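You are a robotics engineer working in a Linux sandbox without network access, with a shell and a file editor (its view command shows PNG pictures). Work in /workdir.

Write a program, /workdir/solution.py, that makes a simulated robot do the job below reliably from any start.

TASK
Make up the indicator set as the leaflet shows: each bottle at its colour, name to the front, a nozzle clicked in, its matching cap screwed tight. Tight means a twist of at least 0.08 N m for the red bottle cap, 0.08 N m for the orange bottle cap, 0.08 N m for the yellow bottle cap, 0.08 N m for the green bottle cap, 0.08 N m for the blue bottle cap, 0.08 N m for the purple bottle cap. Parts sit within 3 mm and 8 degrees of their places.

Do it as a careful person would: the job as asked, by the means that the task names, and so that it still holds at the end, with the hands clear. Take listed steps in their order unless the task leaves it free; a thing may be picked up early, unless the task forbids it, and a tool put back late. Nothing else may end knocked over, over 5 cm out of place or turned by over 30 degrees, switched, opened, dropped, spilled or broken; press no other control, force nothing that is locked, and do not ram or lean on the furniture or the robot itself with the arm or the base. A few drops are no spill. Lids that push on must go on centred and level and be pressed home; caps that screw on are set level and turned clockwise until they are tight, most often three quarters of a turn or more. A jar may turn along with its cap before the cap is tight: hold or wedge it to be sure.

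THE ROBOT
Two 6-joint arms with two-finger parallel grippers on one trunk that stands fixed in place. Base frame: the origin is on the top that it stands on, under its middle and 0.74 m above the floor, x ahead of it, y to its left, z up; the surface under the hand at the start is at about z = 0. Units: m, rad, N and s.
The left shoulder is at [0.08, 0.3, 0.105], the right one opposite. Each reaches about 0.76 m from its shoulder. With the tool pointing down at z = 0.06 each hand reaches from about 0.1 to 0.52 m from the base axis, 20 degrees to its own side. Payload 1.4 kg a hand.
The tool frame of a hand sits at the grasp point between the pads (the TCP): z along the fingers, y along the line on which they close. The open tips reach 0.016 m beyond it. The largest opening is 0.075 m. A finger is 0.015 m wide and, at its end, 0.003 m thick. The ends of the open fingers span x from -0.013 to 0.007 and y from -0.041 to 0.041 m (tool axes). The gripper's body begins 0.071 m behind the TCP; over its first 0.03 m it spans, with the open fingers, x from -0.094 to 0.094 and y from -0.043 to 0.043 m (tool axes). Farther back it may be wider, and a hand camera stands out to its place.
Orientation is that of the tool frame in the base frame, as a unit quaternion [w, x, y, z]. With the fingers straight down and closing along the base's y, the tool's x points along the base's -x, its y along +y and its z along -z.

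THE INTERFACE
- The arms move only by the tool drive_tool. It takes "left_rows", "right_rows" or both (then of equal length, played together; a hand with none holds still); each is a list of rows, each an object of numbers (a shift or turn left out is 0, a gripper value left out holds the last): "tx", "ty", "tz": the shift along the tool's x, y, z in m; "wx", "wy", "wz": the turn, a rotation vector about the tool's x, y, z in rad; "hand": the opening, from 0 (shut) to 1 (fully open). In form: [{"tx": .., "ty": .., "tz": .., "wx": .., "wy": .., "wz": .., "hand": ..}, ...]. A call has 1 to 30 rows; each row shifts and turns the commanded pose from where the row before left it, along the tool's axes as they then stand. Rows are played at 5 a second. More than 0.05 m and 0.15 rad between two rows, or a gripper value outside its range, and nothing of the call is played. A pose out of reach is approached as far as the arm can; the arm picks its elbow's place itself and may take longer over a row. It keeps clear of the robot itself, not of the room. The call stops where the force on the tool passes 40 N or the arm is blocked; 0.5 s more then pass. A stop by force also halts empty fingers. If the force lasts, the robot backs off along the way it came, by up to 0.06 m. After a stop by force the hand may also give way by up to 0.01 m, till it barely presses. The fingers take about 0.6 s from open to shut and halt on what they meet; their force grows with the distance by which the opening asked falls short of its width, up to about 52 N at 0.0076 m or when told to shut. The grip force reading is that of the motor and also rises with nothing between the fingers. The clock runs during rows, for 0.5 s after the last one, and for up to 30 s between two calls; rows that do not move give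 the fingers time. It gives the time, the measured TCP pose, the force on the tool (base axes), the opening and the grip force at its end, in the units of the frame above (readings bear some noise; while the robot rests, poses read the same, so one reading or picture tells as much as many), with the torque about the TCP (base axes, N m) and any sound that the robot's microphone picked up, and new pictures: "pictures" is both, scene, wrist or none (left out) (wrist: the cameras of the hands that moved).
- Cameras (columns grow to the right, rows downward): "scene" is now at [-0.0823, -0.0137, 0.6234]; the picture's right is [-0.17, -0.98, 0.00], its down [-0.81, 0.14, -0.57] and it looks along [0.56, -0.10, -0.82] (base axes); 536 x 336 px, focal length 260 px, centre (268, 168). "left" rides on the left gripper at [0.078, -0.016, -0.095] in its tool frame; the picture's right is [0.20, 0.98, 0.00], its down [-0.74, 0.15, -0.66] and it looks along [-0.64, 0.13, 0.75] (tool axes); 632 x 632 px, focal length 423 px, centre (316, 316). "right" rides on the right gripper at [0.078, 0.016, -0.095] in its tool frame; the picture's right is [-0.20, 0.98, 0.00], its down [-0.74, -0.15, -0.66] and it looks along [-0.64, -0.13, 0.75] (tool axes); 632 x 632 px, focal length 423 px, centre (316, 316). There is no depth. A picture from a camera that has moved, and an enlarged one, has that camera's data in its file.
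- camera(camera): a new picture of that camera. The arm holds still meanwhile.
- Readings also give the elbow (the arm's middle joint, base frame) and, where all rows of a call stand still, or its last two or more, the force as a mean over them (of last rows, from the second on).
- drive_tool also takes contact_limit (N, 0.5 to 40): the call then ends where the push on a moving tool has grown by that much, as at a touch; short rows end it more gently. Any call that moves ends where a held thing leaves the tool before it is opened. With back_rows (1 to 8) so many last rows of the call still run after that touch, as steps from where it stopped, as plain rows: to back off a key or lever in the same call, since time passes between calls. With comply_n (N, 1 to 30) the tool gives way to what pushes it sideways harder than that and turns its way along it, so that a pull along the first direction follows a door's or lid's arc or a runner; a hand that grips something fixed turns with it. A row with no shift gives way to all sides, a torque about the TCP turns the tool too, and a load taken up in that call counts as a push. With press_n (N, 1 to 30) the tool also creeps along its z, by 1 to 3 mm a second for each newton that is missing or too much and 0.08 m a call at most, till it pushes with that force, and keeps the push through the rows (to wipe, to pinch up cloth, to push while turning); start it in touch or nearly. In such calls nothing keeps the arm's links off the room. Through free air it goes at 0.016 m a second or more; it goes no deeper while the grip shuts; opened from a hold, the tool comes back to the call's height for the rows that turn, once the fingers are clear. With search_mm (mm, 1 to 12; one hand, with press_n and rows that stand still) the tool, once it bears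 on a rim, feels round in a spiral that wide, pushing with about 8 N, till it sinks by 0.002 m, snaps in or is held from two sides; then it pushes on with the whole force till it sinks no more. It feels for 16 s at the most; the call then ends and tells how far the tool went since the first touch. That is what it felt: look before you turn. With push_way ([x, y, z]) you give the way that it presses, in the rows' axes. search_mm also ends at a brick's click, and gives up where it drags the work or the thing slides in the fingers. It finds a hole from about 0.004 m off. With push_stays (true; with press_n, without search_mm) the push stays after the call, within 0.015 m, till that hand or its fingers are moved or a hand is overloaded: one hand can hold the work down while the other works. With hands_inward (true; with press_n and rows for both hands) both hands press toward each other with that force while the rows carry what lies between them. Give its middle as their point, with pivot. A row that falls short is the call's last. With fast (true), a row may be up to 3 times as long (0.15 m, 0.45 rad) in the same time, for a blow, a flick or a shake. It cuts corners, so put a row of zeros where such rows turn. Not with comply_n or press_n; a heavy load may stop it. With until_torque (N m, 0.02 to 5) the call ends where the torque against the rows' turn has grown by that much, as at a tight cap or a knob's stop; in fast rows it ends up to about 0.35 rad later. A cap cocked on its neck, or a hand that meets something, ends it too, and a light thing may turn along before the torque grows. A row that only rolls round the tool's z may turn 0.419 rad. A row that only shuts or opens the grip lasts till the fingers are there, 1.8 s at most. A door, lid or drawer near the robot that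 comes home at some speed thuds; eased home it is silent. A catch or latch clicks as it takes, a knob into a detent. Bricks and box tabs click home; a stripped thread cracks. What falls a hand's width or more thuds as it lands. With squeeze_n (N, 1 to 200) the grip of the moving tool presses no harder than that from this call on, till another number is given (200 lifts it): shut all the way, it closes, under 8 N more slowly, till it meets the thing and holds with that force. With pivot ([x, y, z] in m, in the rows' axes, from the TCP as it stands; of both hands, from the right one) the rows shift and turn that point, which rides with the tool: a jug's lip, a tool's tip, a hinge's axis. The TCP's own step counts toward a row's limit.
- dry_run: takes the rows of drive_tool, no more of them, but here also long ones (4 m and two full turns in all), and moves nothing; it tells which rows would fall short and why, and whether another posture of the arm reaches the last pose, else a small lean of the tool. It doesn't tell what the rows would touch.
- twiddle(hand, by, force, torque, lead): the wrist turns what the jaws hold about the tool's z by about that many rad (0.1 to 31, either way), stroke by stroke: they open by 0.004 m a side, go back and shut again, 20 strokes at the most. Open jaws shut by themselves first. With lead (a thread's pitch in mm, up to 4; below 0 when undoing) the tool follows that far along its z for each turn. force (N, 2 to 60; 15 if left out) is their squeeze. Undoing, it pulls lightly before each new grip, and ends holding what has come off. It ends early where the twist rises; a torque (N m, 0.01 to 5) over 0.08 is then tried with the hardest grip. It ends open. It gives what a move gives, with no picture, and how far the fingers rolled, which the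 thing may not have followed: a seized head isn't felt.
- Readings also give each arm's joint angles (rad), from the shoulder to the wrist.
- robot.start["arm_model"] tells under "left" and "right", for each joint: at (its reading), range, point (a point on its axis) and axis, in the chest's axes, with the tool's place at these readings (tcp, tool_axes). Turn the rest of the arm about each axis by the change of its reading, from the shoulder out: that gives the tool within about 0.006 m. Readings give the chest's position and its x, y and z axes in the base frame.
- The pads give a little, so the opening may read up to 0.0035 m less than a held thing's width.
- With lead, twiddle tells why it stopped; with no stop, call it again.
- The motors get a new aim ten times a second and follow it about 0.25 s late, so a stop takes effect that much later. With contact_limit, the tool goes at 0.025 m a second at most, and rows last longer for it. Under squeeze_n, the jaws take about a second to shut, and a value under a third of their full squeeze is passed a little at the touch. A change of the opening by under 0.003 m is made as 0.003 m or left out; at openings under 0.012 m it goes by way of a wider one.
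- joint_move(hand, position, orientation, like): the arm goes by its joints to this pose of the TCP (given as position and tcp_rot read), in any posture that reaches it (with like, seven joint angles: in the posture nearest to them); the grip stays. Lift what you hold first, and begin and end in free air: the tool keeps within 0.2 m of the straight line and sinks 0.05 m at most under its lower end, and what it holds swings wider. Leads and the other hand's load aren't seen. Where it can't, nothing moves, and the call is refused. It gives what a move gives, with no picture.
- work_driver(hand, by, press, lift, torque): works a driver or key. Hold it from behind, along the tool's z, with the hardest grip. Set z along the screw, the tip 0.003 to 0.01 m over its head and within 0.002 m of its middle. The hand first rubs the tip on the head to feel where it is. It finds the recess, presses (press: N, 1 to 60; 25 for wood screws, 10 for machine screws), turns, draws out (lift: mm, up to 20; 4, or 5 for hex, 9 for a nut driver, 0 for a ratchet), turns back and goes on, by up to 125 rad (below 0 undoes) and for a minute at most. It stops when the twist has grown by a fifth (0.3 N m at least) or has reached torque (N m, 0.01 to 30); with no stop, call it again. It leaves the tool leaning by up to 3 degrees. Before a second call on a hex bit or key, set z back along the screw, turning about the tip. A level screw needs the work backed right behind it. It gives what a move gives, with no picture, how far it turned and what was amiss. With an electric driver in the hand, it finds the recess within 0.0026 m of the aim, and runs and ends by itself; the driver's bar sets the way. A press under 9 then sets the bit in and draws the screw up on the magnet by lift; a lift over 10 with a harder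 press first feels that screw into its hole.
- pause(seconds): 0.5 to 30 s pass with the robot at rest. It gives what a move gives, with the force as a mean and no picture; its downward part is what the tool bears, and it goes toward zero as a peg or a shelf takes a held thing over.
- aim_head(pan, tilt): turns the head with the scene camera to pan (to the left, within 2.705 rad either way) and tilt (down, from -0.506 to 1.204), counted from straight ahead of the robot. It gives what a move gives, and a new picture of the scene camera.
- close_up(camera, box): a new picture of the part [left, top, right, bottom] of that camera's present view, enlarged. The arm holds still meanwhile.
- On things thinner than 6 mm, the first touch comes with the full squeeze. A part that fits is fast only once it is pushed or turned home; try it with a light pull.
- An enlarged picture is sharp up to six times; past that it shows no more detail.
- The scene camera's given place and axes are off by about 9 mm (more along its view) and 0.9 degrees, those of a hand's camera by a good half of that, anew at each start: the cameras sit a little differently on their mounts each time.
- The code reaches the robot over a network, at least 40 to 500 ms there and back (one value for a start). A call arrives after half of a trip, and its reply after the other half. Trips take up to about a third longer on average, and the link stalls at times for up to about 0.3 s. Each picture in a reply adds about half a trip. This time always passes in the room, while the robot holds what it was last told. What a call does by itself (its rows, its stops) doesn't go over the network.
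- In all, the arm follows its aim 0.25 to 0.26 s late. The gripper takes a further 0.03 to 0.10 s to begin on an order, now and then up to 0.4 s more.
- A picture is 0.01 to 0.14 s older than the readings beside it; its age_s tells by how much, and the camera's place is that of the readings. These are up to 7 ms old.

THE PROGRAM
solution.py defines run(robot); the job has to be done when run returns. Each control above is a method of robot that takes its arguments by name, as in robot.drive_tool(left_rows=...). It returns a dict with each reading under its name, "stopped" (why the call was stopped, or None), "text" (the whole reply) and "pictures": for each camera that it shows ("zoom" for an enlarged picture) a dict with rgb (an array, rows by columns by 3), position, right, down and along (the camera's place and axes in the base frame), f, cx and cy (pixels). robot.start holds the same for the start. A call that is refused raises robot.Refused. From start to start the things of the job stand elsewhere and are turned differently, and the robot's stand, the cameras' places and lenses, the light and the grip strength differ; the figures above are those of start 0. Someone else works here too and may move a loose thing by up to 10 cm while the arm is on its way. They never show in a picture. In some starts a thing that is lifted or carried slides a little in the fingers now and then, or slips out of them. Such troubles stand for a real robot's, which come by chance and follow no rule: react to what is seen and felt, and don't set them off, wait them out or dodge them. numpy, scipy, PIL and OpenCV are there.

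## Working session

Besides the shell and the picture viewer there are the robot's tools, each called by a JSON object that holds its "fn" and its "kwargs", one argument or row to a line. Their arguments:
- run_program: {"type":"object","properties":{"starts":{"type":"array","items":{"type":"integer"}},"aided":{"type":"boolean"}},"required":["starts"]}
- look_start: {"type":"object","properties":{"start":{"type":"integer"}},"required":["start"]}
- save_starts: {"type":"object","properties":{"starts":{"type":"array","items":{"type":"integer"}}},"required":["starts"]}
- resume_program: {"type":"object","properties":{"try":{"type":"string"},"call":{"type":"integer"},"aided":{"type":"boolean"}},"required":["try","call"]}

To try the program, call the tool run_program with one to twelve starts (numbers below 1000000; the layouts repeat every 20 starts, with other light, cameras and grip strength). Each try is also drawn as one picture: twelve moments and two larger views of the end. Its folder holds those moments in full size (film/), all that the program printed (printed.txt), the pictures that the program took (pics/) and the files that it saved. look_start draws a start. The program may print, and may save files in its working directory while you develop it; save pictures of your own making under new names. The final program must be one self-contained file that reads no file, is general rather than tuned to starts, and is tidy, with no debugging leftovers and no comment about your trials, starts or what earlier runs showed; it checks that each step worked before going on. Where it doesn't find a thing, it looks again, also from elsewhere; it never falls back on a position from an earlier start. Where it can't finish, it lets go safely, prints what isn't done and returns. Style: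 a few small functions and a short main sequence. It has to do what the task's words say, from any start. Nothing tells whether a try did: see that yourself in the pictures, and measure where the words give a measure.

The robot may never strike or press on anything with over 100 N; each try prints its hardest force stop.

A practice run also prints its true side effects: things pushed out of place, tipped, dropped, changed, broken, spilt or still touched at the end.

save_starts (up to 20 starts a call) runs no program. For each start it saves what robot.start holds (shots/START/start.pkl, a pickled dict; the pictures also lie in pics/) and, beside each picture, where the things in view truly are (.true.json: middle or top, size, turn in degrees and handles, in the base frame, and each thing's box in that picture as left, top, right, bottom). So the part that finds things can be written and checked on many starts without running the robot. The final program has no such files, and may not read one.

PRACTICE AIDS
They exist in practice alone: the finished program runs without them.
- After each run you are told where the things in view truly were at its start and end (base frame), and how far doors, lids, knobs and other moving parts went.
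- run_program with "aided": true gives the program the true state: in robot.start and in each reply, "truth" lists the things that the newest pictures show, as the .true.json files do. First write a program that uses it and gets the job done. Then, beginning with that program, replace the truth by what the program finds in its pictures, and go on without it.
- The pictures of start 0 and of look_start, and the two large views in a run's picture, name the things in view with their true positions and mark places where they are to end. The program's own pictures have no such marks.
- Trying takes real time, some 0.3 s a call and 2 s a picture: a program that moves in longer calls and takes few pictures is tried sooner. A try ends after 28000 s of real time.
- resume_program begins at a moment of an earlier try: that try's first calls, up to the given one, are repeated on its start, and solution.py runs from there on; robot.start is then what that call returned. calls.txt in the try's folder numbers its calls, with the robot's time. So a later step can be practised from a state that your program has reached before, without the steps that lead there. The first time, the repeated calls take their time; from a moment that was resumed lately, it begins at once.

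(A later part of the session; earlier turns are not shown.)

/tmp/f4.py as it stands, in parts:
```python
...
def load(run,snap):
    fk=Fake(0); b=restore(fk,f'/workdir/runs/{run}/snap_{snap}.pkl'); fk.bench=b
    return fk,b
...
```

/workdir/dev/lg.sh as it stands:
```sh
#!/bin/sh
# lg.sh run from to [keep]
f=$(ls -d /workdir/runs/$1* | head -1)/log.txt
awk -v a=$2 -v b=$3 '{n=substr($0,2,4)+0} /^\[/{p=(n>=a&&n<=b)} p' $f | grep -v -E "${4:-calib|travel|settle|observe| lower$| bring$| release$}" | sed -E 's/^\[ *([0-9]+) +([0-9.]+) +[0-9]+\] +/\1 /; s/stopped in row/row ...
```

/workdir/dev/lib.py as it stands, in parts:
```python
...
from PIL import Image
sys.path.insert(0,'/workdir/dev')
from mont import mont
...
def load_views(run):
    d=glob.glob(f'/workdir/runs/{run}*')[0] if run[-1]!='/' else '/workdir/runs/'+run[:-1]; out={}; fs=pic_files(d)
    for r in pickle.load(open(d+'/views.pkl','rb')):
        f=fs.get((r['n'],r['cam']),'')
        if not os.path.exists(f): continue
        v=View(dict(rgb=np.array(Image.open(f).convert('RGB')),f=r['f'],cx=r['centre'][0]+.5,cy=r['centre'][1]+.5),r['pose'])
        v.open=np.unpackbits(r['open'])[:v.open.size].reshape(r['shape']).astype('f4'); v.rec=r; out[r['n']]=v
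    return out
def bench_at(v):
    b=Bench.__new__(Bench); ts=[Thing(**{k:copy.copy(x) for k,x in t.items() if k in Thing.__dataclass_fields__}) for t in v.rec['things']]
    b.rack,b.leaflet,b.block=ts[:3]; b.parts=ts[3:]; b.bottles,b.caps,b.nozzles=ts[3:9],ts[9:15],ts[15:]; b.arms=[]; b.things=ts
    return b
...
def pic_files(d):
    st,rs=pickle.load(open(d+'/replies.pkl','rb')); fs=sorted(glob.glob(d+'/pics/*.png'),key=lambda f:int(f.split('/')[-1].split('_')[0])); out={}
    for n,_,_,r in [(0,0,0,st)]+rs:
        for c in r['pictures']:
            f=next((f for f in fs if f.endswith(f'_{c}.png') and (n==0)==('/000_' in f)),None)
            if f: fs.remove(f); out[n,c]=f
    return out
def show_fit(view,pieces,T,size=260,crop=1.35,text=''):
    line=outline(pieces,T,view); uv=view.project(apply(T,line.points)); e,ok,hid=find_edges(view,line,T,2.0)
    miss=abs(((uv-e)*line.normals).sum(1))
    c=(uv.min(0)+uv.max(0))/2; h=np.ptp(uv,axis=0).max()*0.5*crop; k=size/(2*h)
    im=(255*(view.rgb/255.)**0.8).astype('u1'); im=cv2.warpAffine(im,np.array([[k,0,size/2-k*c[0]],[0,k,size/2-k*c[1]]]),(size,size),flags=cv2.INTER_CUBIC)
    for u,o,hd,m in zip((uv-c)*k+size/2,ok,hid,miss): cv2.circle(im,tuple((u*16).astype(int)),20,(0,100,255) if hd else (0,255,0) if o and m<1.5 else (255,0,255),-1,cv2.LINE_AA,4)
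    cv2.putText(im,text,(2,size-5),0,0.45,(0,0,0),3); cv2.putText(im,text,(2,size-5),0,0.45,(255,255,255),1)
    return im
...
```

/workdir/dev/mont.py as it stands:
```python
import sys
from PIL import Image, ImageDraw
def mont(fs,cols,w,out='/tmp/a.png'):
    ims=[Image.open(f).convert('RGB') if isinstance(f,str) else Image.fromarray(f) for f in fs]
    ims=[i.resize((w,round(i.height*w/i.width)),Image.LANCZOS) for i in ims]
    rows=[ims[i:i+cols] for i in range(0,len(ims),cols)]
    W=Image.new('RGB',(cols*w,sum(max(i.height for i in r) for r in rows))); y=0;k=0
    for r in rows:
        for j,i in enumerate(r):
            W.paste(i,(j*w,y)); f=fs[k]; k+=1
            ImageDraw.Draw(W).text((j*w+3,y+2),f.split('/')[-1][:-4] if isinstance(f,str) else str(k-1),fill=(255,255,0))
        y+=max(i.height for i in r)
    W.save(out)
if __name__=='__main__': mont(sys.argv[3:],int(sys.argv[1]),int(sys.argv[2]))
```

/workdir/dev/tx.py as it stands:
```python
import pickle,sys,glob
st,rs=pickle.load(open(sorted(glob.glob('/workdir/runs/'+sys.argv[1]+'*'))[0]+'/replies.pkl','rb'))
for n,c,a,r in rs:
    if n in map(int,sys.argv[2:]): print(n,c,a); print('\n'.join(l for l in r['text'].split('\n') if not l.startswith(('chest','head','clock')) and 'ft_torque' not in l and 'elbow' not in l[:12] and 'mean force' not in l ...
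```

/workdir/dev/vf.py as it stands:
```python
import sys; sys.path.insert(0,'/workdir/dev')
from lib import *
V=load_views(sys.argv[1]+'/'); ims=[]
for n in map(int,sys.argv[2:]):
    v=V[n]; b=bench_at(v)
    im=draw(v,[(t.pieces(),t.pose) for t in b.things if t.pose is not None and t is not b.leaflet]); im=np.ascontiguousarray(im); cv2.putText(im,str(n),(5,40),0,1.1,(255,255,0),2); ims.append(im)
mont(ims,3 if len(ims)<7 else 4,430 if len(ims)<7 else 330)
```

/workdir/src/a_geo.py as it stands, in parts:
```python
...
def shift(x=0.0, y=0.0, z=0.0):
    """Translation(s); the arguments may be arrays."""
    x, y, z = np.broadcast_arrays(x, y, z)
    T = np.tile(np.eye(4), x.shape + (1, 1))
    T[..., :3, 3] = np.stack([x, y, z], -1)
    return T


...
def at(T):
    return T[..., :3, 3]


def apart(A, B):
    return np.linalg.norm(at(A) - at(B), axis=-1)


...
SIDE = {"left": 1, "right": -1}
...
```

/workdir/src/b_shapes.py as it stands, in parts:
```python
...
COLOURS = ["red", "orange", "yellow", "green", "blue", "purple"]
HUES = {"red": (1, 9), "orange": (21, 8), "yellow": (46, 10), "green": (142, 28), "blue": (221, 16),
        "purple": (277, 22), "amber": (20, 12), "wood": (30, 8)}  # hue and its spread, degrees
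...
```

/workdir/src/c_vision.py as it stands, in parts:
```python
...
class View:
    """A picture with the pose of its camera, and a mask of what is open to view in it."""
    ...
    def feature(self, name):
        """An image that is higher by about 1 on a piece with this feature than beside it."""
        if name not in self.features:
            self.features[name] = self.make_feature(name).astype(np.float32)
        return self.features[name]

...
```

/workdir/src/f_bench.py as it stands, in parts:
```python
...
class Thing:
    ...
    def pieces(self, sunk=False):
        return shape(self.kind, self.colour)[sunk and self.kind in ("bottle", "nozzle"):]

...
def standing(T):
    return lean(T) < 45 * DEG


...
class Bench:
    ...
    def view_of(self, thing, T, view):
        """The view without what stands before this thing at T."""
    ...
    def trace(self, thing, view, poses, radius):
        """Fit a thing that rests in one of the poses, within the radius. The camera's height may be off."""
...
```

View /tmp/a.png

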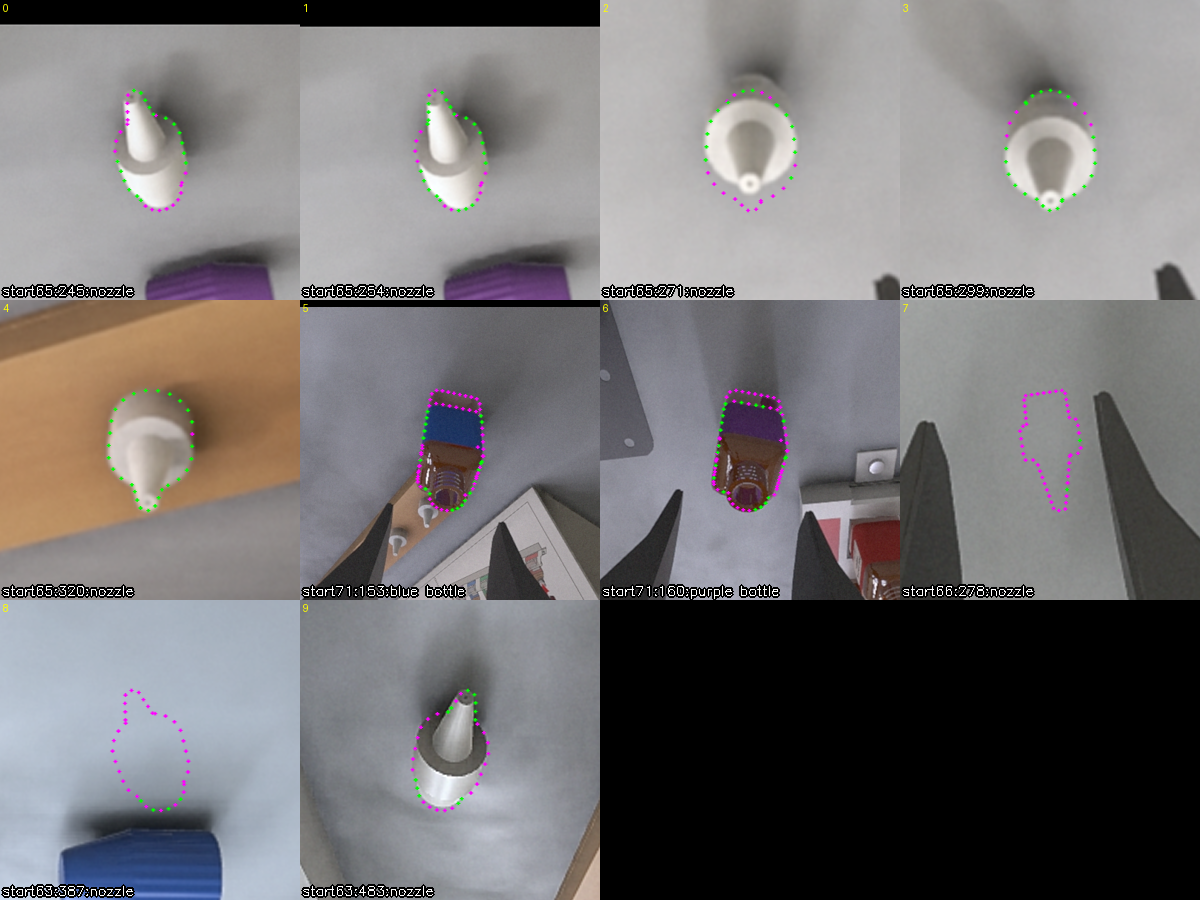

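```bash
cd /workdir && cat > /tmp/f5.py <<'E'
import sys; sys.path.insert(0,'/workdir/dev')
from lib import *
V=load_views('029_start71/'); ims=[]
for n in (153,160):
    v=V[n]; ims+= [v.rgb.astype('u1'), np.repeat((v.feature('amber')*255).astype('u1')[...,None],3,2)]
    print(np.median(v.rgb.reshape(-1,3),0))
mont(ims,4,400)
E
python3 /tmp/f5.py; W=230 sh dev/lg.sh 029_start66 258 280 'calib|travel|settle| lower$| bring$| release$|feel_in|hold \['; W=230 sh dev/lg.sh 029_start66 338 372 'calib|travel|settle| lower$| bring$| release$|feel_in|hold \['
```

```text
[89. 88. 92.]
[ 99.  96. 100.]
258 SNAP fit_nozzle1
258 fit_nozzle 2
258 set_in nozzle
258 plan nozzle (406.7,-241.4,7.5 h176 l90.0) [0. 0. 0. 0.] right cost 7.34 (394.0,-240.4,20.5 h176 l180.0) spot (152.2,-196.6,7.5 h-60 l90.0) cpu 1.2
258 pick nozzle
261 observe cpu 0.9 yellow cap 1.4; purple cap 0.8; nozzle 2.0 LOST []
263 right {'cl': 4} tool (396.4,-241.0,18.6 h176 l179.9) w31.5 F [-0.6, -1.1, 0.2] g 0.1 stop: row 16 TOUCH {}
267 right {'squeeze_n': 35} tool (394.2,-241.0,17.3 h176 l179.8) w13.7 F [0.0, 0.4, 0.1] g 34.5 
268 put_down
271 observe cpu 0.9  LOST []
272 right {'cl': 5} tool (157.0,-209.7,25.9 h-60 l179.5) w13.7 F [0.1, 0.2, 0.2] g 34.7 
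273 right {'cl': 5} tool (157.1,-208.4,19.8 h-60 l179.8) w13.7 F [0.2, 0.0, 0.3] g 35.0 stop: row 5 TOUCH {}
275 plan nozzle (150.4,-197.0,7.5 h-60 l90.0) [0. 0. 0. 0.] right cost 5.31 (160.5,-214.6,18.1 h120 l145.0) spot (160.0,-150.0,2.0 h0 l15.0) cpu 0.9
275 pick nozzle
278 observe cpu 1.0 nozzle 93.0 LOST []
278 FAIL pick the nozzle lies otherwise than it seemed
278 FAIL set_in the nozzle lies otherwise than it seemed
278 FAIL fit_nozzle the nozzle lies otherwise than it seemed
278 recover
279 fit_nozzle 3
279 set_in nozzle
279 plan nozzle (347.6,-0.7,8.0 h-1 l0.0) [0. 0. 0. 0.] right cost 1.51 (346.0,-2.2,33.6 h-136 l170.0) spot None cpu 0.0
279 pick nozzle
338 SNAP fit_nozzle5
338 check_bottles
340 rise yellow bottle 1.9 [-0.0 0.1 1.9 | -0.6 0.3 -0.4] score 0.66 shown 1.00
340 fit_nozzle 2
340 set_in nozzle
340 plan nozzle (72.2,-146.7,7.5 h-60 l90.0) [0. 0. 0. 0.] left cost inf (76.3,-153.9,19.7 h120 l160.0) spot None cpu 1.3
340 draw_clear nozzle
343 observe cpu 1.0 yellow cap 0.0; purple cap 0.0; nozzle 1.1 LOST []
345 right {'cl': 4} tool (80.8,-158.7,18.1 h-149 l179.6) w38.6 F [-0.7, 0.7, 0.4] g 0.1 stop: row 16 TOUCH {}
348 right {'squeeze_n': 35} tool (80.6,-160.8,16.5 h-149 l179.6) w30.0 F [0.5, -0.1, 0.2] g 33.1 
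349 right {'cl': 8} tool (129.5,-132.8,16.6 h-149 l179.3) w30.0 F [-0.1, -0.8, -0.1] g 33.6 
353 observe cpu 2.1 nozzle NEW (121.0,-120.4,7.5 h-59 l90.0) LOST []
353 plan nozzle (121.0,-120.4,7.5 h-59 l90.0) [0. 0. 0. 0.] right cost 5.53 (131.9,-138.5,17.5 h-59 l140.0) spot (220.0,-300.0,2.0 h-60 l15.0) cpu 1.3
353 pick nozzle
355 observe cpu 1.1 nozzle 1.1 LOST []
356 right {'cl': 4} tool (132.2,-137.6,18.1 h-59 l139.9) w30.2 F [1.6, -0.6, 0.6] g 0.0 stop: row 15 TOUCH {}
359 right {'squeeze_n': 35} tool (131.5,-140.3,17.3 h-59 l139.7) w13.7 F [0.0, 0.3, -0.3] g 33.3 
360 put_down
363 observe cpu 0.8 red cap 0.5; yellow cap 0.8; blue cap 0.8; purple cap 1.6 LOST []
365 right {'cl': 5} tool (218.4,-296.8,36.1 h-60 l144.9) w13.7 F [-0.4, -0.5, -0.6] g 33.0 
366 right {'cl': 5} tool (218.0,-297.9,27.0 h-59 l144.5) w13.7 F [0.2, 0.0, 0.2] g 32.9 stop: row 5 TOUCH {}
368 plan nozzle (220.0,-301.7,0.0 h-60 l0.0) [0. 0. 0. 0.] right cost 0.90 (218.0,-300.5,25.6 h150 l170.0) spot None cpu 0.1
368 pick nozzle
371 observe cpu 0.5 red cap 0.0; yellow cap 0.7; green cap 0.0; blue cap 0.0; purple cap 0.0; nozzle 0.4 LOST []
372 right {'cl': 4} tool (218.4,-300.6,19.0 h150 l170.0) w29.6 F [-0.6, 0.5, 1.2] g 0.0 stop: row 16 TOUCH {}
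```

View /tmp/a.png

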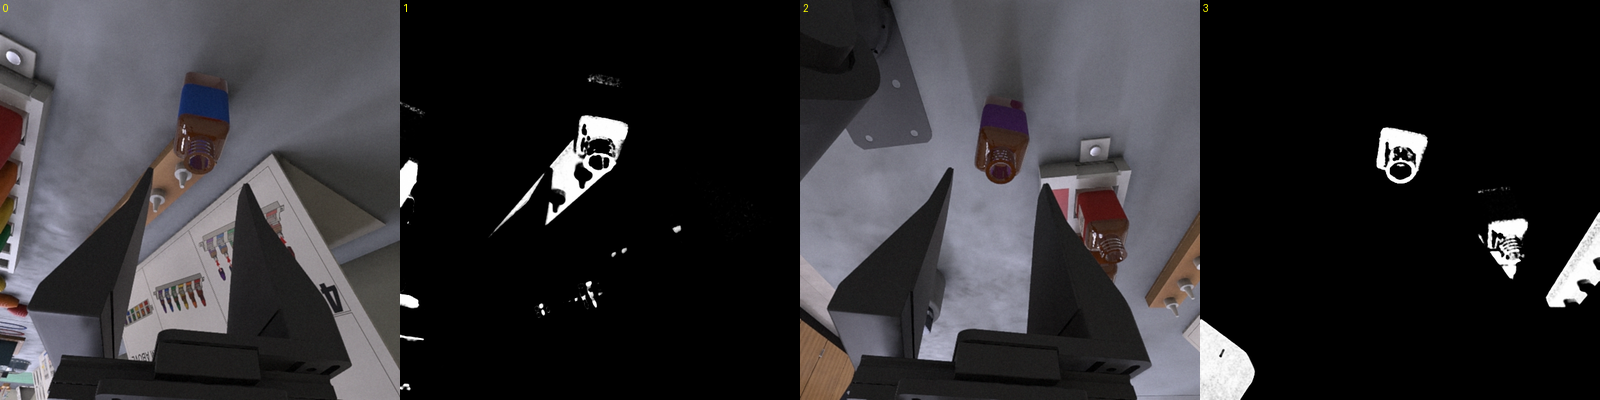

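```bash
cd /workdir && cat > /tmp/f6.py <<'E'
import sys; sys.path.insert(0,'/workdir/dev')
from lib import *
import re
data=[]
for run in sorted(os.path.basename(d) for d in glob.glob('/workdir/runs/02[569]_*')):
    d='/workdir/runs/'+run; fs=pic_files(d); recs=pickle.load(open(d+'/views.pkl','rb')); k=0
    for rec in recs:
        if rec['cam'] not in SIDE or rec['load'] or (rec['n'],rec['cam']) not in fs: continue
        ts=[t for t in rec['things'][3:9] if t['pose'] is not None and not t['placed'] and np.linalg.norm((at(t['pose'])-at(rec['tool']))[:2])<0.03 and rec['opening']<0.06]
        if not ts: continue
        data.append((run,rec,fs[rec['n'],rec['cam']],ts[0]['colour']))
pickle.dump(data,open('/tmp/aimb.pkl','wb')); print(len(data))
E
python3 /tmp/f6.py; cat > /tmp/f7.py <<'E'
import sys; sys.path.insert(0,'/workdir/dev')
from lib import *
import lib
data=pickle.load(open('/tmp/aimb.pkl','rb'))
def mk(rec,f):
    v=View(dict(rgb=np.array(Image.open(f).convert('RGB')),f=rec['f'],cx=rec['centre'][0]+.5,cy=rec['centre'][1]+.5),rec['pose'])
    v.open=np.unpackbits(rec['open'])[:v.open.size].reshape(rec['shape']).astype('f4'); v.rec=rec; return v
res={}
for hue in [(20,12),(15,18),(10,24),(5,30)]:
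    HUES['amber']=hue; out=[]
    for run,rec,f,c in data:
        v=mk(rec,f); b=bench_at(v); t=b.bottles[COLOURS.index(c)]
        r=b.trace(t,v,[t.pose],0.012); out.append((r.score,r.pose))
    res[hue]=out; s=np.array([o[0] for o in out])
    print(hue,'pct',np.percentile(s,[0,2,5,10,25,50]).round(2),'shift vs first',np.percentile([apart(a[1],b[1])*1e3 for a,b in zip(out,res[20,12])],[50,90,100]).round(2),flush=True)
for i in np.argsort([o[0] for o in res[20,12]])[:12]: print(data[i][0],data[i][1]['n'],data[i][3],[round(res[h][i][0],2) for h in res])
E
python3 /tmp/f7.py
```

```text
119
(20, 12) pct [0.45 0.56 0.64 0.72 0.76 0.84] shift vs first [0. 0. 0.]
(15, 18) pct [0.53 0.57 0.61 0.72 0.77 0.85] shift vs first [0.   0.03 1.09]
(10, 24) pct [0.53 0.57 0.66 0.74 0.77 0.85] shift vs first [0.   0.05 1.15]
(5, 30) pct [0.53 0.56 0.66 0.73 0.77 0.85] shift vs first [0.   0.06 1.15]
029_start71 160 purple [np.float64(0.45), np.float64(0.53), np.float64(0.54), np.float64(0.56)]
029_start71 153 blue [np.float64(0.48), np.float64(0.57), np.float64(0.57), np.float64(0.57)]
029_start71 134 green [np.float64(0.54), np.float64(0.54), np.float64(0.53), np.float64(0.53)]
025_start36 823 purple [np.float64(0.58), np.float64(0.58), np.float64(0.58), np.float64(0.55)]
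029_start71 188 purple [np.float64(0.59), np.float64(0.83), np.float64(0.85), np.float64(0.85)]
025_start39 67 orange [np.float64(0.61), np.float64(0.61), np.float64(0.75), np.float64(0.79)]
025_start39 110 green [np.float64(0.64), np.float64(0.61), np.float64(0.6), np.float64(0.6)]
029_start63 170 blue [np.float64(0.67), np.float64(0.67), np.float64(0.67), np.float64(0.67)]
029_start66 137 blue [np.float64(0.68), np.float64(0.65), np.float64(0.65), np.float64(0.65)]
025_start22 136 blue [np.float64(0.69), np.float64(0.69), np.float64(0.69), np.float64(0.69)]
029_start71 202 purple [np.float64(0.7), np.float64(0.7), np.float64(0.7), np.float64(0.7)]
029_start66 79 orange [np.float64(0.71), np.float64(0.76), np.float64(0.77), np.float64(0.79)]
```

```bash
cd /workdir && cat > /tmp/f8.py <<'E'
exec(open('/tmp/f7.py').read().split('res={}')[0])
HUES['amber']=(13,20); ims=[]
for run,rec,f,c in data:
    if (run[-2:],rec['n']) in [('71',160),('71',153),('71',134),('36',823),('39',110),('66',137),('39',67),('63',170)]:
        v=mk(rec,f); b=bench_at(v); t=b.bottles[COLOURS.index(c)]; r=b.trace(t,v,[t.pose],0.012)
        ims.append(show_fit(b.view_of(t,t.pose,v),t.pieces(),r.pose,320,1.3,f"{run[-2:]}:{rec['n']} {r.score:.2f}"))
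mont(ims,4,320)
E
python3 /tmp/f8.py
```

```text
(no output)
```

View /tmp/a.png

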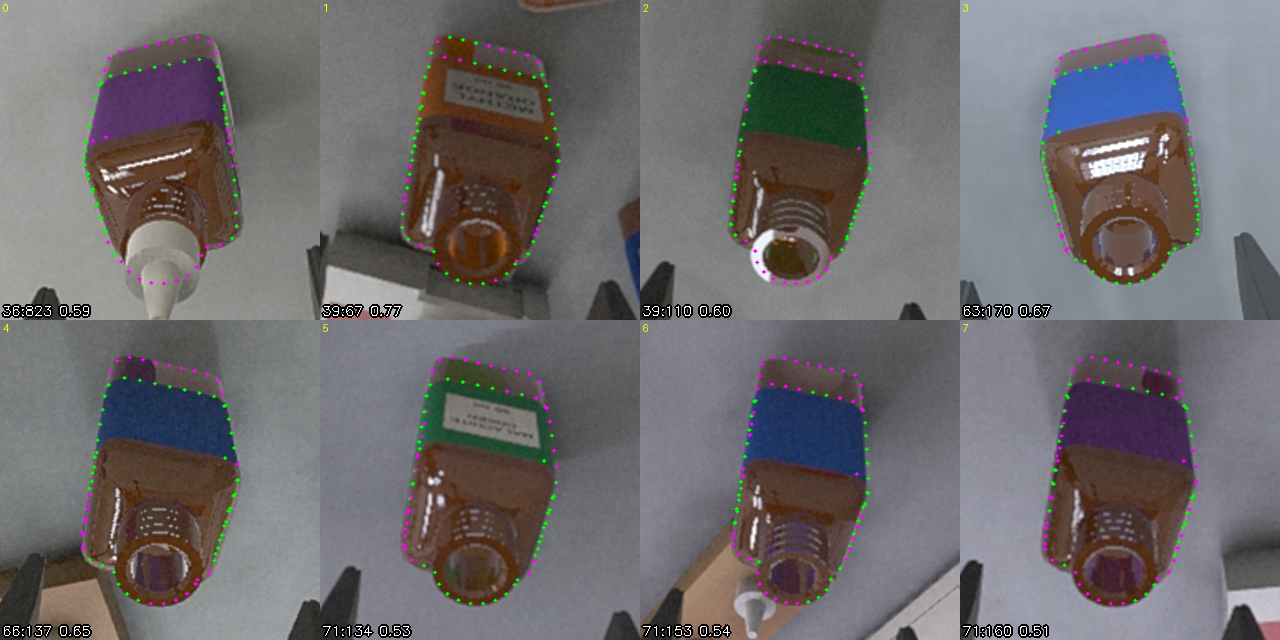

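```bash
cd /workdir && cat > /tmp/f9.py <<'E'
exec(open('/tmp/f7.py').read().split('res={}')[0])
data=[]
for run in sorted(os.path.basename(d) for d in glob.glob('/workdir/runs/02[3-9]_*')):
    d='/workdir/runs/'+run; fs=pic_files(d); recs=pickle.load(open(d+'/views.pkl','rb')); k=0
    for rec in recs:
        if rec['cam'] not in SIDE or rec['load'] or (rec['n'],rec['cam']) not in fs or rec['opening']>0.045: continue
        ts=[i for i,t in enumerate(rec['things']) if t['kind']=='nozzle' and t['pose'] is not None and not t['placed'] and t['pose'][2,3]<0.0078 and np.linalg.norm((at(t['pose']@shift(z=0.013))-at(rec['tool']))[:2])<0.025]
        if ts: data.append((run,rec,fs[rec['n'],rec['cam']],ts[0]))
pickle.dump(data,open('/tmp/aimn.pkl','wb')); ims=[]
for run,rec,f,i in data:
    v=mk(rec,f); b=bench_at(v); t=b.things[i]; r=b.trace(t,v,[t.pose],0.012)
    t.colour='shaded'; r2=b.trace(t,v,[t.pose],0.012); r3=b.trace(t,v,[r.pose],0.004); pcs=t.pieces(); t.colour=None
    d=apart(r.pose,r2.pose)*1e3; d3=apart(r.pose,r3.pose)*1e3
    print(run[4:],rec['n'],'stand' if standing(t.pose) else 'lie','light %.2f shaded %.2f d %.1f refit %.2f d %.1f'%(r.score,r2.score,d,r3.score,d3))
    if d>1 or r.score<0.6: ims+=[show_fit(v,t.pieces(),r.pose,160,1.7,f"{run[-2:]}:{rec['n']} {r.score:.2f}"),show_fit(v,pcs,r2.pose,160,1.7,f"sh {r2.score:.2f}")]
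mont(ims[:48],8,160)
E
python3 /tmp/f9.py
```

```text
start24 225 lie light 0.93 shaded 0.93 d 0.3 refit 0.93 d 0.3
start24 243 lie light 0.98 shaded 0.98 d 0.0 refit 0.94 d 0.2
start24 355 lie light 0.92 shaded 0.92 d 0.0 refit 0.92 d 0.3
start24 380 stand light 1.00 shaded 1.00 d 0.1 refit 1.00 d 0.1
start24 410 lie light 0.73 shaded 0.90 d 0.1 refit 0.90 d 0.2
start24 429 lie light 0.96 shaded 0.96 d 0.0 refit 0.90 d 0.3
start24 491 lie light 0.93 shaded 0.93 d 0.0 refit 0.97 d 0.3
start27 239 lie light 0.84 shaded 0.98 d 0.2 refit 0.98 d 0.2
start27 257 lie light 0.96 shaded 0.96 d 0.0 refit 0.92 d 0.3
start27 362 lie light 0.94 shaded 0.94 d 0.0 refit 0.92 d 0.0
start27 393 stand light 0.97 shaded 0.97 d 0.0 refit 0.97 d 0.0
start27 442 stand light 0.00 shaded 0.00 d 7.7 refit 0.00 d 7.5
start27 453 lie light 0.11 shaded 0.13 d 5.6 refit 0.23 d 7.3
start27 464 lie light 0.46 shaded 0.43 d 9.4 refit 0.51 d 0.3
start27 475 lie light 0.07 shaded 0.12 d 5.8 refit 0.15 d 5.4
start22 262 lie light 0.98 shaded 0.98 d 0.0 refit 0.98 d 0.0
start22 321 lie light 0.95 shaded 0.95 d 0.0 refit 0.95 d 0.0
start30 207 lie light 1.00 shaded 1.00 d 0.0 refit 1.00 d 0.1
start30 219 lie light 0.76 shaded 0.76 d 0.8 refit 0.89 d 0.1
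start30 237 stand light 1.00 shaded 0.97 d 0.0 refit 0.97 d 0.0
start30 257 lie light 0.83 shaded 0.89 d 0.1 refit 0.87 d 0.2
start30 278 lie light 0.89 shaded 0.98 d 0.0 refit 0.98 d 0.1
start30 294 lie light 0.96 shaded 0.96 d 0.0 refit 0.96 d 0.0
start30 370 lie light 1.00 shaded 1.00 d 0.0 refit 1.00 d 0.1
start30 385 stand light 0.23 shaded 0.47 d 19.1 refit 0.19 d 4.7
start30 412 lie light 0.86 shaded 0.95 d 0.1 refit 0.95 d 0.1
start30 418 lie light 0.91 shaded 0.98 d 0.6 refit 0.98 d 0.6
start30 433 lie light 0.58 shaded 0.83 d 1.0 refit 0.89 d 0.7
start30 440 lie light 0.50 shaded 0.61 d 0.4 refit 0.81 d 0.5
start30 447 lie light 0.91 shaded 0.93 d 0.4 refit 0.91 d 0.1
start30 779 lie light 0.56 shaded 0.75 d 0.1 refit 0.89 d 0.7
start30 786 lie light 0.66 shaded 0.89 d 0.3 refit 0.91 d 0.3
start30 805 stand light 0.70 shaded 0.88 d 0.2 refit 0.66 d 2.1
start39 292 lie light 0.78 shaded 0.90 d 0.0 refit 0.90 d 0.0
start39 310 lie light 0.76 shaded 0.91 d 0.7 refit 0.87 d 0.8
start42 258 lie light 0.86 shaded 0.91 d 0.4 refit 0.91 d 0.4
start42 273 lie light 0.94 shaded 0.94 d 0.0 refit 0.92 d 0.4
start42 352 lie light 0.79 shaded 0.90 d 0.1 refit 0.90 d 0.3
start42 368 lie light 0.98 shaded 0.98 d 0.0 refit 0.88 d 0.3
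start42 383 stand light 0.97 shaded 0.97 d 0.0 refit 0.97 d 0.0
start44 246 lie light 0.86 shaded 0.93 d 0.0 refit 0.93 d 0.0
start44 263 lie light 0.88 shaded 0.88 d 0.0 refit 0.94 d 0.3
start44 278 stand light 1.00 shaded 1.00 d 0.0 refit 1.00 d 0.0
start44 314 lie light 0.81 shaded 0.89 d 0.4 refit 0.86 d 0.1
start44 334 lie light 0.87 shaded 0.87 d 0.0 refit 0.89 d 0.1
start44 351 stand light 1.00 shaded 1.00 d 0.0 refit 1.00 d 0.0
start50 263 lie light 0.93 shaded 1.00 d 0.1 refit 1.00 d 0.0
start50 280 lie light 0.00 shaded 0.00 d 11.1 refit 0.00 d 4.9
start50 305 lie light 0.53 shaded 0.97 d 0.1 refit 0.97 d 0.5
start50 324 stand light 0.97 shaded 0.97 d 0.0 refit 0.97 d 0.0
start50 401 lie light 0.69 shaded 0.81 d 0.8 refit 0.81 d 0.8
start50 421 stand light 0.24 shaded 0.48 d 12.1 refit 0.26 d 1.0
start50 458 lie light 1.00 shaded 0.97 d 0.0 refit 0.97 d 0.1
start50 473 stand light 1.00 shaded 1.00 d 0.0 refit 1.00 d 0.0
start59 225 lie light 0.89 shaded 0.93 d 0.2 refit 0.89 d 0.3
start59 242 lie light 0.53 shaded 0.94 d 0.7 refit 0.94 d 0.7
start59 261 stand light 1.00 shaded 1.00 d 0.0 refit 1.00 d 0.0
start59 299 lie light 0.85 shaded 0.93 d 0.1 refit 0.93 d 0.2
start59 379 lie light 0.84 shaded 0.98 d 0.3 refit 0.98 d 0.3
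start59 392 lie light 0.88 shaded 0.88 d 0.0 refit 0.96 d 0.2
start59 408 stand light 0.19 shaded 0.68 d 15.6 refit 0.20 d 4.8
start59 413 lie light 1.00 shaded 1.00 d 0.0 refit 1.00 d 0.0
start59 430 stand light 0.97 shaded 0.97 d 0.0 refit 0.97 d 0.0
start12 515 stand light 1.00 shaded 1.00 d 0.0 refit 1.00 d 0.0
start12 553 lie light 0.96 shaded 0.96 d 0.4 refit 0.98 d 0.6
start12 567 lie light 0.94 shaded 0.94 d 0.0 refit 0.98 d 0.2
start12 582 stand light 1.00 shaded 1.00 d 0.0 refit 1.00 d 0.0
start9 442 lie light 0.98 shaded 1.00 d 0.2 refit 1.00 d 0.2
start9 458 lie light 0.93 shaded 0.93 d 0.0 refit 0.93 d 0.0
start9 504 stand light 1.00 shaded 1.00 d 0.0 refit 1.00 d 0.0
start9 522 lie light 0.54 shaded 0.94 d 0.9 refit 0.65 d 0.3
start9 541 stand light 1.00 shaded 1.00 d 0.0 refit 1.00 d 0.0
start9 569 lie light 0.77 shaded 0.93 d 0.2 refit 0.95 d 0.1
start9 584 lie light 0.98 shaded 0.98 d 0.0 refit 0.98 d 0.0
start9 603 lie light 0.93 shaded 0.93 d 0.0 refit 0.96 d 0.4
start9 620 lie light 0.96 shaded 0.96 d 0.0 refit 0.96 d 0.0
start9 684 stand light 0.10 shaded 0.16 d 6.3 refit 0.19 d 2.3
start9 1340 lie light 0.91 shaded 0.98 d 0.2 refit 0.93 d 0.1
start9 1364 lie light 0.52 shaded 0.91 d 1.4 refit 0.91 d 1.4
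start9 1387 stand light 1.00 shaded 1.00 d 0.0 refit 1.00 d 0.0
start13 414 lie light 1.00 shaded 1.00 d 0.0 refit 1.00 d 0.0
start13 479 lie light 1.00 shaded 1.00 d 0.0 refit 1.00 d 0.1
start13 494 lie light 1.00 shaded 1.00 d 0.0 refit 0.92 d 0.2
start13 508 stand light 0.97 shaded 0.97 d 0.0 refit 0.97 d 0.0
start13 526 stand light 0.97 shaded 0.97 d 0.0 refit 0.91 d 0.2
start6 556 lie light 0.91 shaded 0.89 d 0.0 refit 0.89 d 0.1
start6 570 lie light 0.94 shaded 0.94 d 0.0 refit 0.94 d 0.1
start6 589 lie light 0.88 shaded 0.94 d 0.3 refit 0.94 d 0.3
start6 645 lie light 0.98 shaded 0.98 d 0.0 refit 0.98 d 0.0
start6 659 stand light 0.88 shaded 0.88 d 0.0 refit 0.88 d 0.0
start6 718 lie light 0.98 shaded 0.98 d 0.0 refit 0.98 d 0.0
start6 741 lie light 0.57 shaded 0.84 d 1.0 refit 0.95 d 1.3
start6 837 stand light 0.20 shaded 0.54 d 7.6 refit 0.62 d 5.7
start6 857 lie light 0.49 shaded 0.70 d 0.5 refit 0.70 d 0.4
start6 874 stand light 1.00 shaded 1.00 d 0.0 refit 1.00 d 0.0
start6 933 stand light 0.88 shaded 0.88 d 0.0 refit 1.00 d 0.2
start6 982 stand light 0.25 shaded 0.60 d 4.2 refit 0.50 d 4.0
start6 1287 lie light 0.89 shaded 0.89 d 0.1 refit 0.89 d 0.1
start6 1303 lie light 0.92 shaded 0.92 d 0.0 refit 0.92 d 0.0
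start6 1319 stand light 0.82 shaded 0.86 d 0.0 refit 0.96 d 1.9
start63 209 lie light 0.81 shaded 0.81 d 0.2 refit 0.90 d 0.0
start63 230 lie light 0.98 shaded 0.98 d 0.0 refit 0.98 d 0.0
start63 245 stand light 0.94 shaded 0.94 d 0.0 refit 0.94 d 0.2
start63 387 lie light 0.19 shaded 0.11 d 3.1 refit 0.17 d 8.1
start63 465 lie light 0.82 shaded 0.89 d 0.8 refit 0.89 d 0.5
start63 483 lie light 0.44 shaded 0.69 d 12.6 refit 0.88 d 0.6
start63 498 lie light 0.91 shaded 0.91 d 0.0 refit 0.95 d 0.4
start63 510 lie light 1.00 shaded 1.00 d 0.0 refit 1.00 d 0.0
start63 526 stand light 1.00 shaded 1.00 d 0.0 refit 0.97 d 0.0
start65 230 lie light 0.55 shaded 0.86 d 0.6 refit 0.86 d 0.6
start65 245 lie light 0.47 shaded 0.58 d 0.1 refit 0.75 d 1.0
start65 254 lie light 0.50 shaded 0.78 d 0.7 refit 0.78 d 0.7
start65 271 stand light 0.45 shaded 0.48 d 5.0 refit 0.77 d 3.0
start65 299 stand light 0.77 shaded 0.84 d 0.4 refit 0.48 d 3.0
start66 261 lie light 0.83 shaded 0.81 d 0.3 refit 0.83 d 0.3
start66 278 lie light 0.04 shaded 0.03 d 15.1 refit 0.11 d 3.5
start66 343 lie light 1.00 shaded 1.00 d 0.0 refit 1.00 d 0.0
start66 355 lie light 1.00 shaded 1.00 d 0.0 refit 1.00 d 0.1
start66 371 stand light 0.79 shaded 0.91 d 0.1 refit 0.91 d 0.1
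start68 267 lie light 0.77 shaded 0.72 d 5.8 refit 0.85 d 0.3
start68 282 lie light 0.94 shaded 0.94 d 0.0 refit 0.94 d 0.0
start68 299 stand light 0.91 shaded 0.91 d 0.0 refit 0.88 d 0.0
start68 388 lie light 0.95 shaded 0.93 d 0.0 refit 0.93 d 0.1
start68 405 lie light 0.69 shaded 0.83 d 0.1 refit 0.82 d 1.1
start68 423 stand light 0.82 shaded 0.94 d 0.0 refit 0.94 d 0.0
```

View /tmp/a.png

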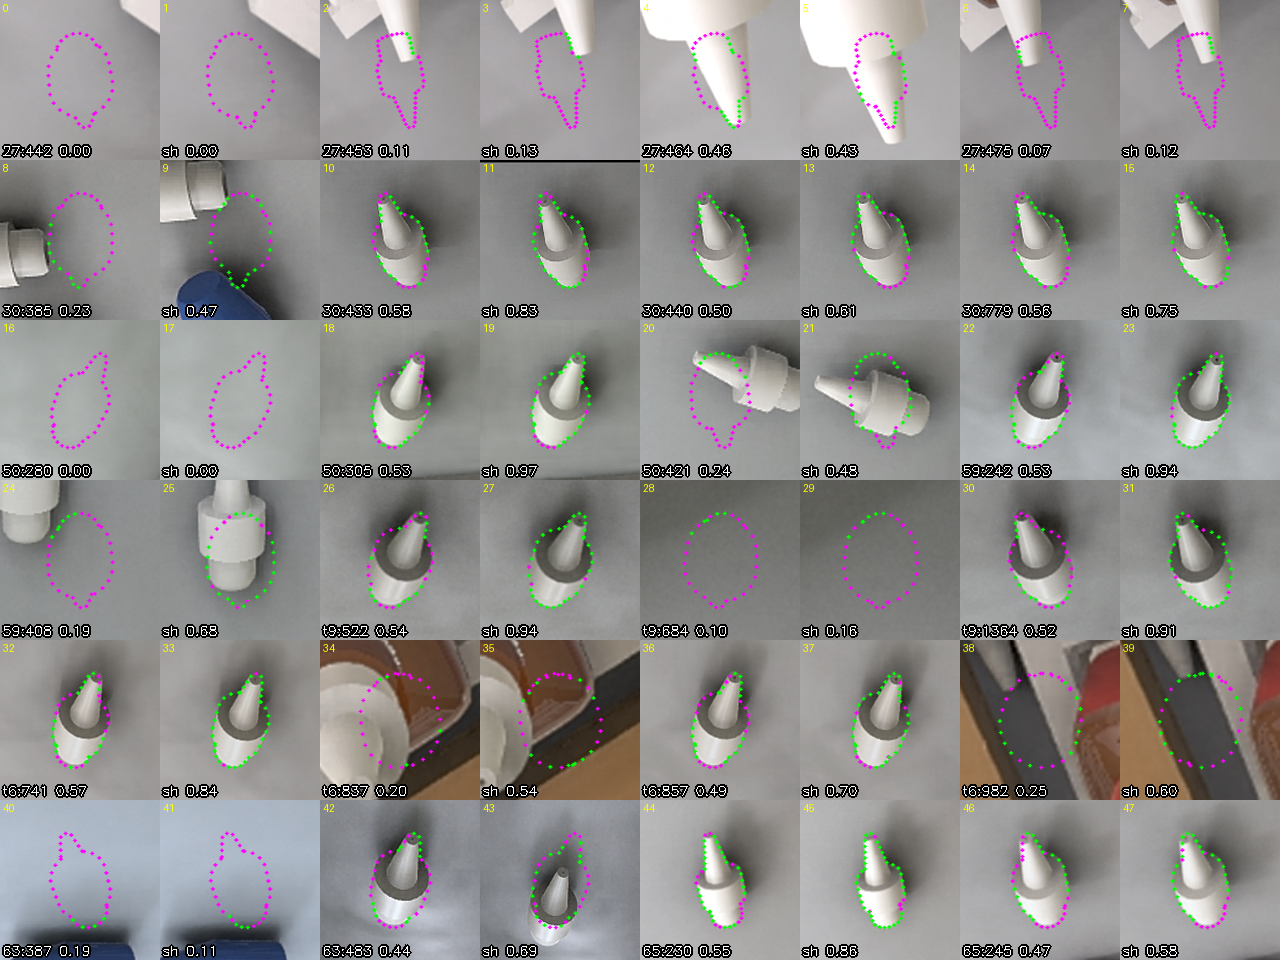

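```bash
cd /workdir && W=250 sh dev/lg.sh 029_start68 686 716 'calib| lower$| bring$| release$'; W=250 sh dev/lg.sh 029_start65 318 329 'XXX'
```

```text
689 SNAP screw_cap4
689 screw_cap 5
689 set_in purple cap
689 plan purple cap (445.9,-315.1,0.0 h-1 l0.0) [0. 0. 0. 0.] right cost 0.69 (445.9,-315.1,22.0 h179 l180.0) spot None cpu 0.1
689 pick purple cap
691 travel right 2 [-3. 29. 78. 70.  1. -2.] [-1.2 -1.3 2.7 | 0.3 -0.5 -0.2] cpu 0.0
692 observe cpu 0.1 purple cap 0.9 LOST []
692 settle 0 [-1.0 -1.4 2.2 | 0.2 -0.4 0.1] -> [-1.0 -1.4 2.2 | 0.2 -0.4 0.1]
693 right {'cl': 4} tool (445.8,-316.1,29.3 h178 l179.6) w41.0 F [0.0, 0.5, 0.1] g 0.1 stop: row 14 TOUCH {'stops so far': '1, the hardest at 40 N'}
693 FAIL pick the fingers have met something on their way to the purple cap
693 FAIL set_in the fingers have met something on their way to the purple cap
693 FAIL screw_cap the fingers have met something on their way to the purple cap
693 recover
694 screw_cap 5
694 set_in purple cap
694 plan purple cap (445.7,-314.3,0.0 h-1 l0.0) [0. 0. 0. 0.] right cost 0.76 (445.7,-314.3,22.0 h134 l180.0) spot None cpu 0.1
694 pick purple cap
695 travel right 1 [-7. 26. 82. 69.  1. 39.] [0.6 1.2 -1.0 | -0.0 0.6 0.3] cpu 0.0
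696 observe cpu 0.1 purple cap 0.3 LOST []
696 settle 0 [0.7 2.3 -0.9 | -0.0 0.6 0.5] -> [0.7 2.3 -0.9 | -0.0 0.6 0.5]
697 right {'cl': 4} tool (445.7,-314.0,31.2 h134 l179.7) w41.0 F [-0.6, 0.7, 0.4] g 0.0 stop: row 13 TOUCH {'stops so far': '1, the hardest at 40 N'}
697 FAIL pick the fingers have met something on their way to the purple cap
697 FAIL set_in the fingers have met something on their way to the purple cap
697 FAIL screw_cap the fingers have met something on their way to the purple cap
697 recover
698 screw_cap 5
698 set_in purple cap
698 plan purple cap (445.7,-314.6,0.0 h-1 l0.0) [0. 0. 0. 0.] right cost 0.77 (445.7,-314.6,22.0 h-136 l180.0) spot None cpu 0.1
698 pick purple cap
699 travel right 1 [  2.  26.  82.  69.   1. -41.] [0.8 -0.4 -0.2 | -0.1 0.3 -0.4] cpu 0.0
700 observe cpu 0.1 purple cap 1.2 LOST []
700 settle 0 [-0.1 -2.0 0.1 | 0.0 0.4 0.1] -> [-0.1 -2.0 0.1 | 0.0 0.4 0.1]
701 right {'cl': 4} tool (446.0,-316.4,32.0 h-137 l179.9) w41.0 F [0.7, 0.6, -0.8] g 0.1 stop: row 13 TOUCH {'stops so far': '1, the hardest at 40 N'}
701 FAIL pick the fingers have met something on their way to the purple cap
701 FAIL set_in the fingers have met something on their way to the purple cap
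701 FAIL screw_cap the fingers have met something on their way to the purple cap
701 recover
702 screw_cap 5
702 set_in purple cap
702 plan purple cap (446.4,-313.6,0.0 h-2 l0.0) [0. 0. 0. 0.] right cost 0.81 (446.4,-313.6,22.0 h88 l180.0) spot None cpu 0.1
702 pick purple cap
703 travel right 1 [-10.  20.  91.  66.   1.  83.] [0.8 0.6 -2.1 | 0.2 0.8 0.3] cpu 0.0
704 observe cpu 0.1 purple cap 1.1 LOST []
704 settle 0 [0.6 2.4 -2.2 | 0.2 0.6 0.6] -> [0.6 2.4 -2.2 | 0.2 0.6 0.6]
705 right {'cl': 4} tool (448.3,-313.9,17.3 h88 l179.9) w41.0 F [1.1, 0.4, 0.8] g 0.1 stop: row 16 TOUCH {'stops so far': '1, the hardest at 40 N'}
708 settle 3 [2.1 0.0 -6.0 | 0.0 -0.1 0.2] -> [-0.8 -0.2 0.2 | 0.0 0.0 -0.2]
709 right {'squeeze_n': 30} tool (445.6,-314.3,22.3 h87 l180.0) w23.5 F [-0.6, 0.0, 0.0] g 28.1 stop:  {'stops so far': '1, the hardest at 40 N'}
712 travel right 2 [23.  0. 98. 79.  1.  7.] [0.5 0.4 2.4 | 0.4 -0.3 0.1] cpu 0.0
713 hold [-0.   0.1  0.6  0.2 -2.   0. ] foot [0.8 0.3 -0.5 | 0.4 -2.0 -0.0] score 1.00 shown 0.47
713 feel_in 4
715 settle 2 [0.3 0.3 0.0 | 0.7 -2.2 -0.2] -> [-0.1 0.4 0.5 | 0.0 0.0 0.3]
716 right {'cl': 5} tool (297.0,-201.4,111.6 h-164 l178.1) w23.5 F [0.2, 1.4, 0.5] g 27.7 stop:  {'stops so far': '1, the hardest at 40 N'}
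318 rise yellow bottle 1.8 [-0.0 -0.0 1.8 | -0.0 -0.4 0.1] score 0.84 shown 1.00
318 rise green bottle 2.0 [0.1 0.1 2.0 | -0.6 -0.0 -0.3] score 0.77 shown 1.00
318 fit_nozzle 2
318 set_in nozzle
318 plan nozzle (417.7,26.1,8.0 h1 l0.0) [0. 0. 0. 0.] left cost 1.74 (415.7,27.2,33.6 h151 l170.0) spot None cpu 0.1
318 pick nozzle
319 travel left 1 [-36.  42.  54.  74.  -3.  -8.] [-1.1 2.2 1.2 | -0.1 0.4 0.0] cpu 0.0
320 observe cpu 1.4 block 2.0; nozzle 2.2; nozzle 2.9 LOST []
320 settle 0 [-0.1 0.1 0.8 | -0.1 0.4 -0.0] -> [-0.1 0.1 0.8 | -0.1 0.4 -0.0]
321 left {'cl': 8} tool (417.6,27.0,37.4 h151 l169.3) w29.6 F [0.0, -0.1, 0.6] g 0.2 
326 settle 5 [2.8 -2.3 3.8 | -0.4 -0.6 0.1] -> [1.3 -1.3 0.8 | -0.4 -0.6 0.1]
327 left {'squeeze_n': 35} tool (413.7,30.0,34.1 h151 l170.1) w13.6 F [1.2, -0.6, 3.9] g 31.8 
328 left {} tool (410.1,32.1,87.5 h151 l171.6) w0.0 F [-1.5, 0.3, -0.6] g 0.1 stop: row 5 the held thing left the tool; the commanded p {}
328 FAIL pick the nozzle has slipped out of the fingers
328 FAIL set_in the nozzle has slipped out of the fingers
328 FAIL fit_nozzle the nozzle has slipped out of the fingers
328 recover
```

```bash
cd /workdir && python3 dev/vf.py 029_start68 692 696 700 704; grep -c "met something" runs/02*/printed.txt | grep -v ":0"; python3 dev/tx.py 029_start68 693 697 | cut -c1-900
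```

```text
runs/025_start22/printed.txt:1
runs/025_start30/printed.txt:1
runs/025_start36/printed.txt:1
runs/027_start9/printed.txt:3
runs/029_start68/printed.txt:3
693 drive_tool {'contact_limit': 4}
left_position: [0.2965, 0.2995, 0.2015]
left_tcp_rot: [0.098, -0.003, 0.995, 0.0]
left_ft_force: [0.0, 0.1, -0.2]
left_gripper_width: 0.0408
left_grip_force: 0.1
left_joint angles: [0.002, -0.101, 0.0, 1.597, 1.45, 1.573, 0.009]
right_position: [0.4287, -0.323, 0.0281]
right_tcp_rot: [0.03, 0.015, 0.999, -0.011]
right_ft_force: [0.0, 0.5, 0.1]
right_gripper_width: 0.041
right_grip_force: 0.1
right_joint angles: [-0.051, 0.536, 0.0, 1.522, 1.025, 1.59, -0.021]
right joints allow a turn about the tool's z of: [2.094, -2.094]
stops so far: 1, the hardest at 40 N
stopped in row 14 (right hand): the force on the tool changed by as much as was asked; the commanded pose now lies on the row's line, as far along as the tool got

697 drive_tool {'contact_limit': 4}
left_position: [0.2965, 0.2995, 0.2015]
left_tcp_rot: [0.098, -0.003, 0.995, 0.0]
left_ft_force: [-0.5, -0.8, -0.2]
left_gripper_width: 0.0408
left_grip_force: 0.1
left_joint angles: [0.002, -0.101, 0.0, 1.597, 1.45, 1.573, 0.009]
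right_position: [0.428, -0.3236, 0.0296]
right_tcp_rot: [0.032, 0.398, 0.917, -0.004]
right_ft_force: [-0.6, 0.7, 0.4]
right_gripper_width: 0.041
right_grip_force: 0.0
right_joint angles: [-0.129, 0.489, 0.0, 1.587, 1.007, 1.595, 0.688]
right joints allow a turn about the tool's z of: [1.396, -2.793]
stops so far: 1, the hardest at 40 N
stopped in row 13 (right hand): the force on the tool changed by as much as was asked; the commanded pose now lies on the row's line, as far along as the tool got
```

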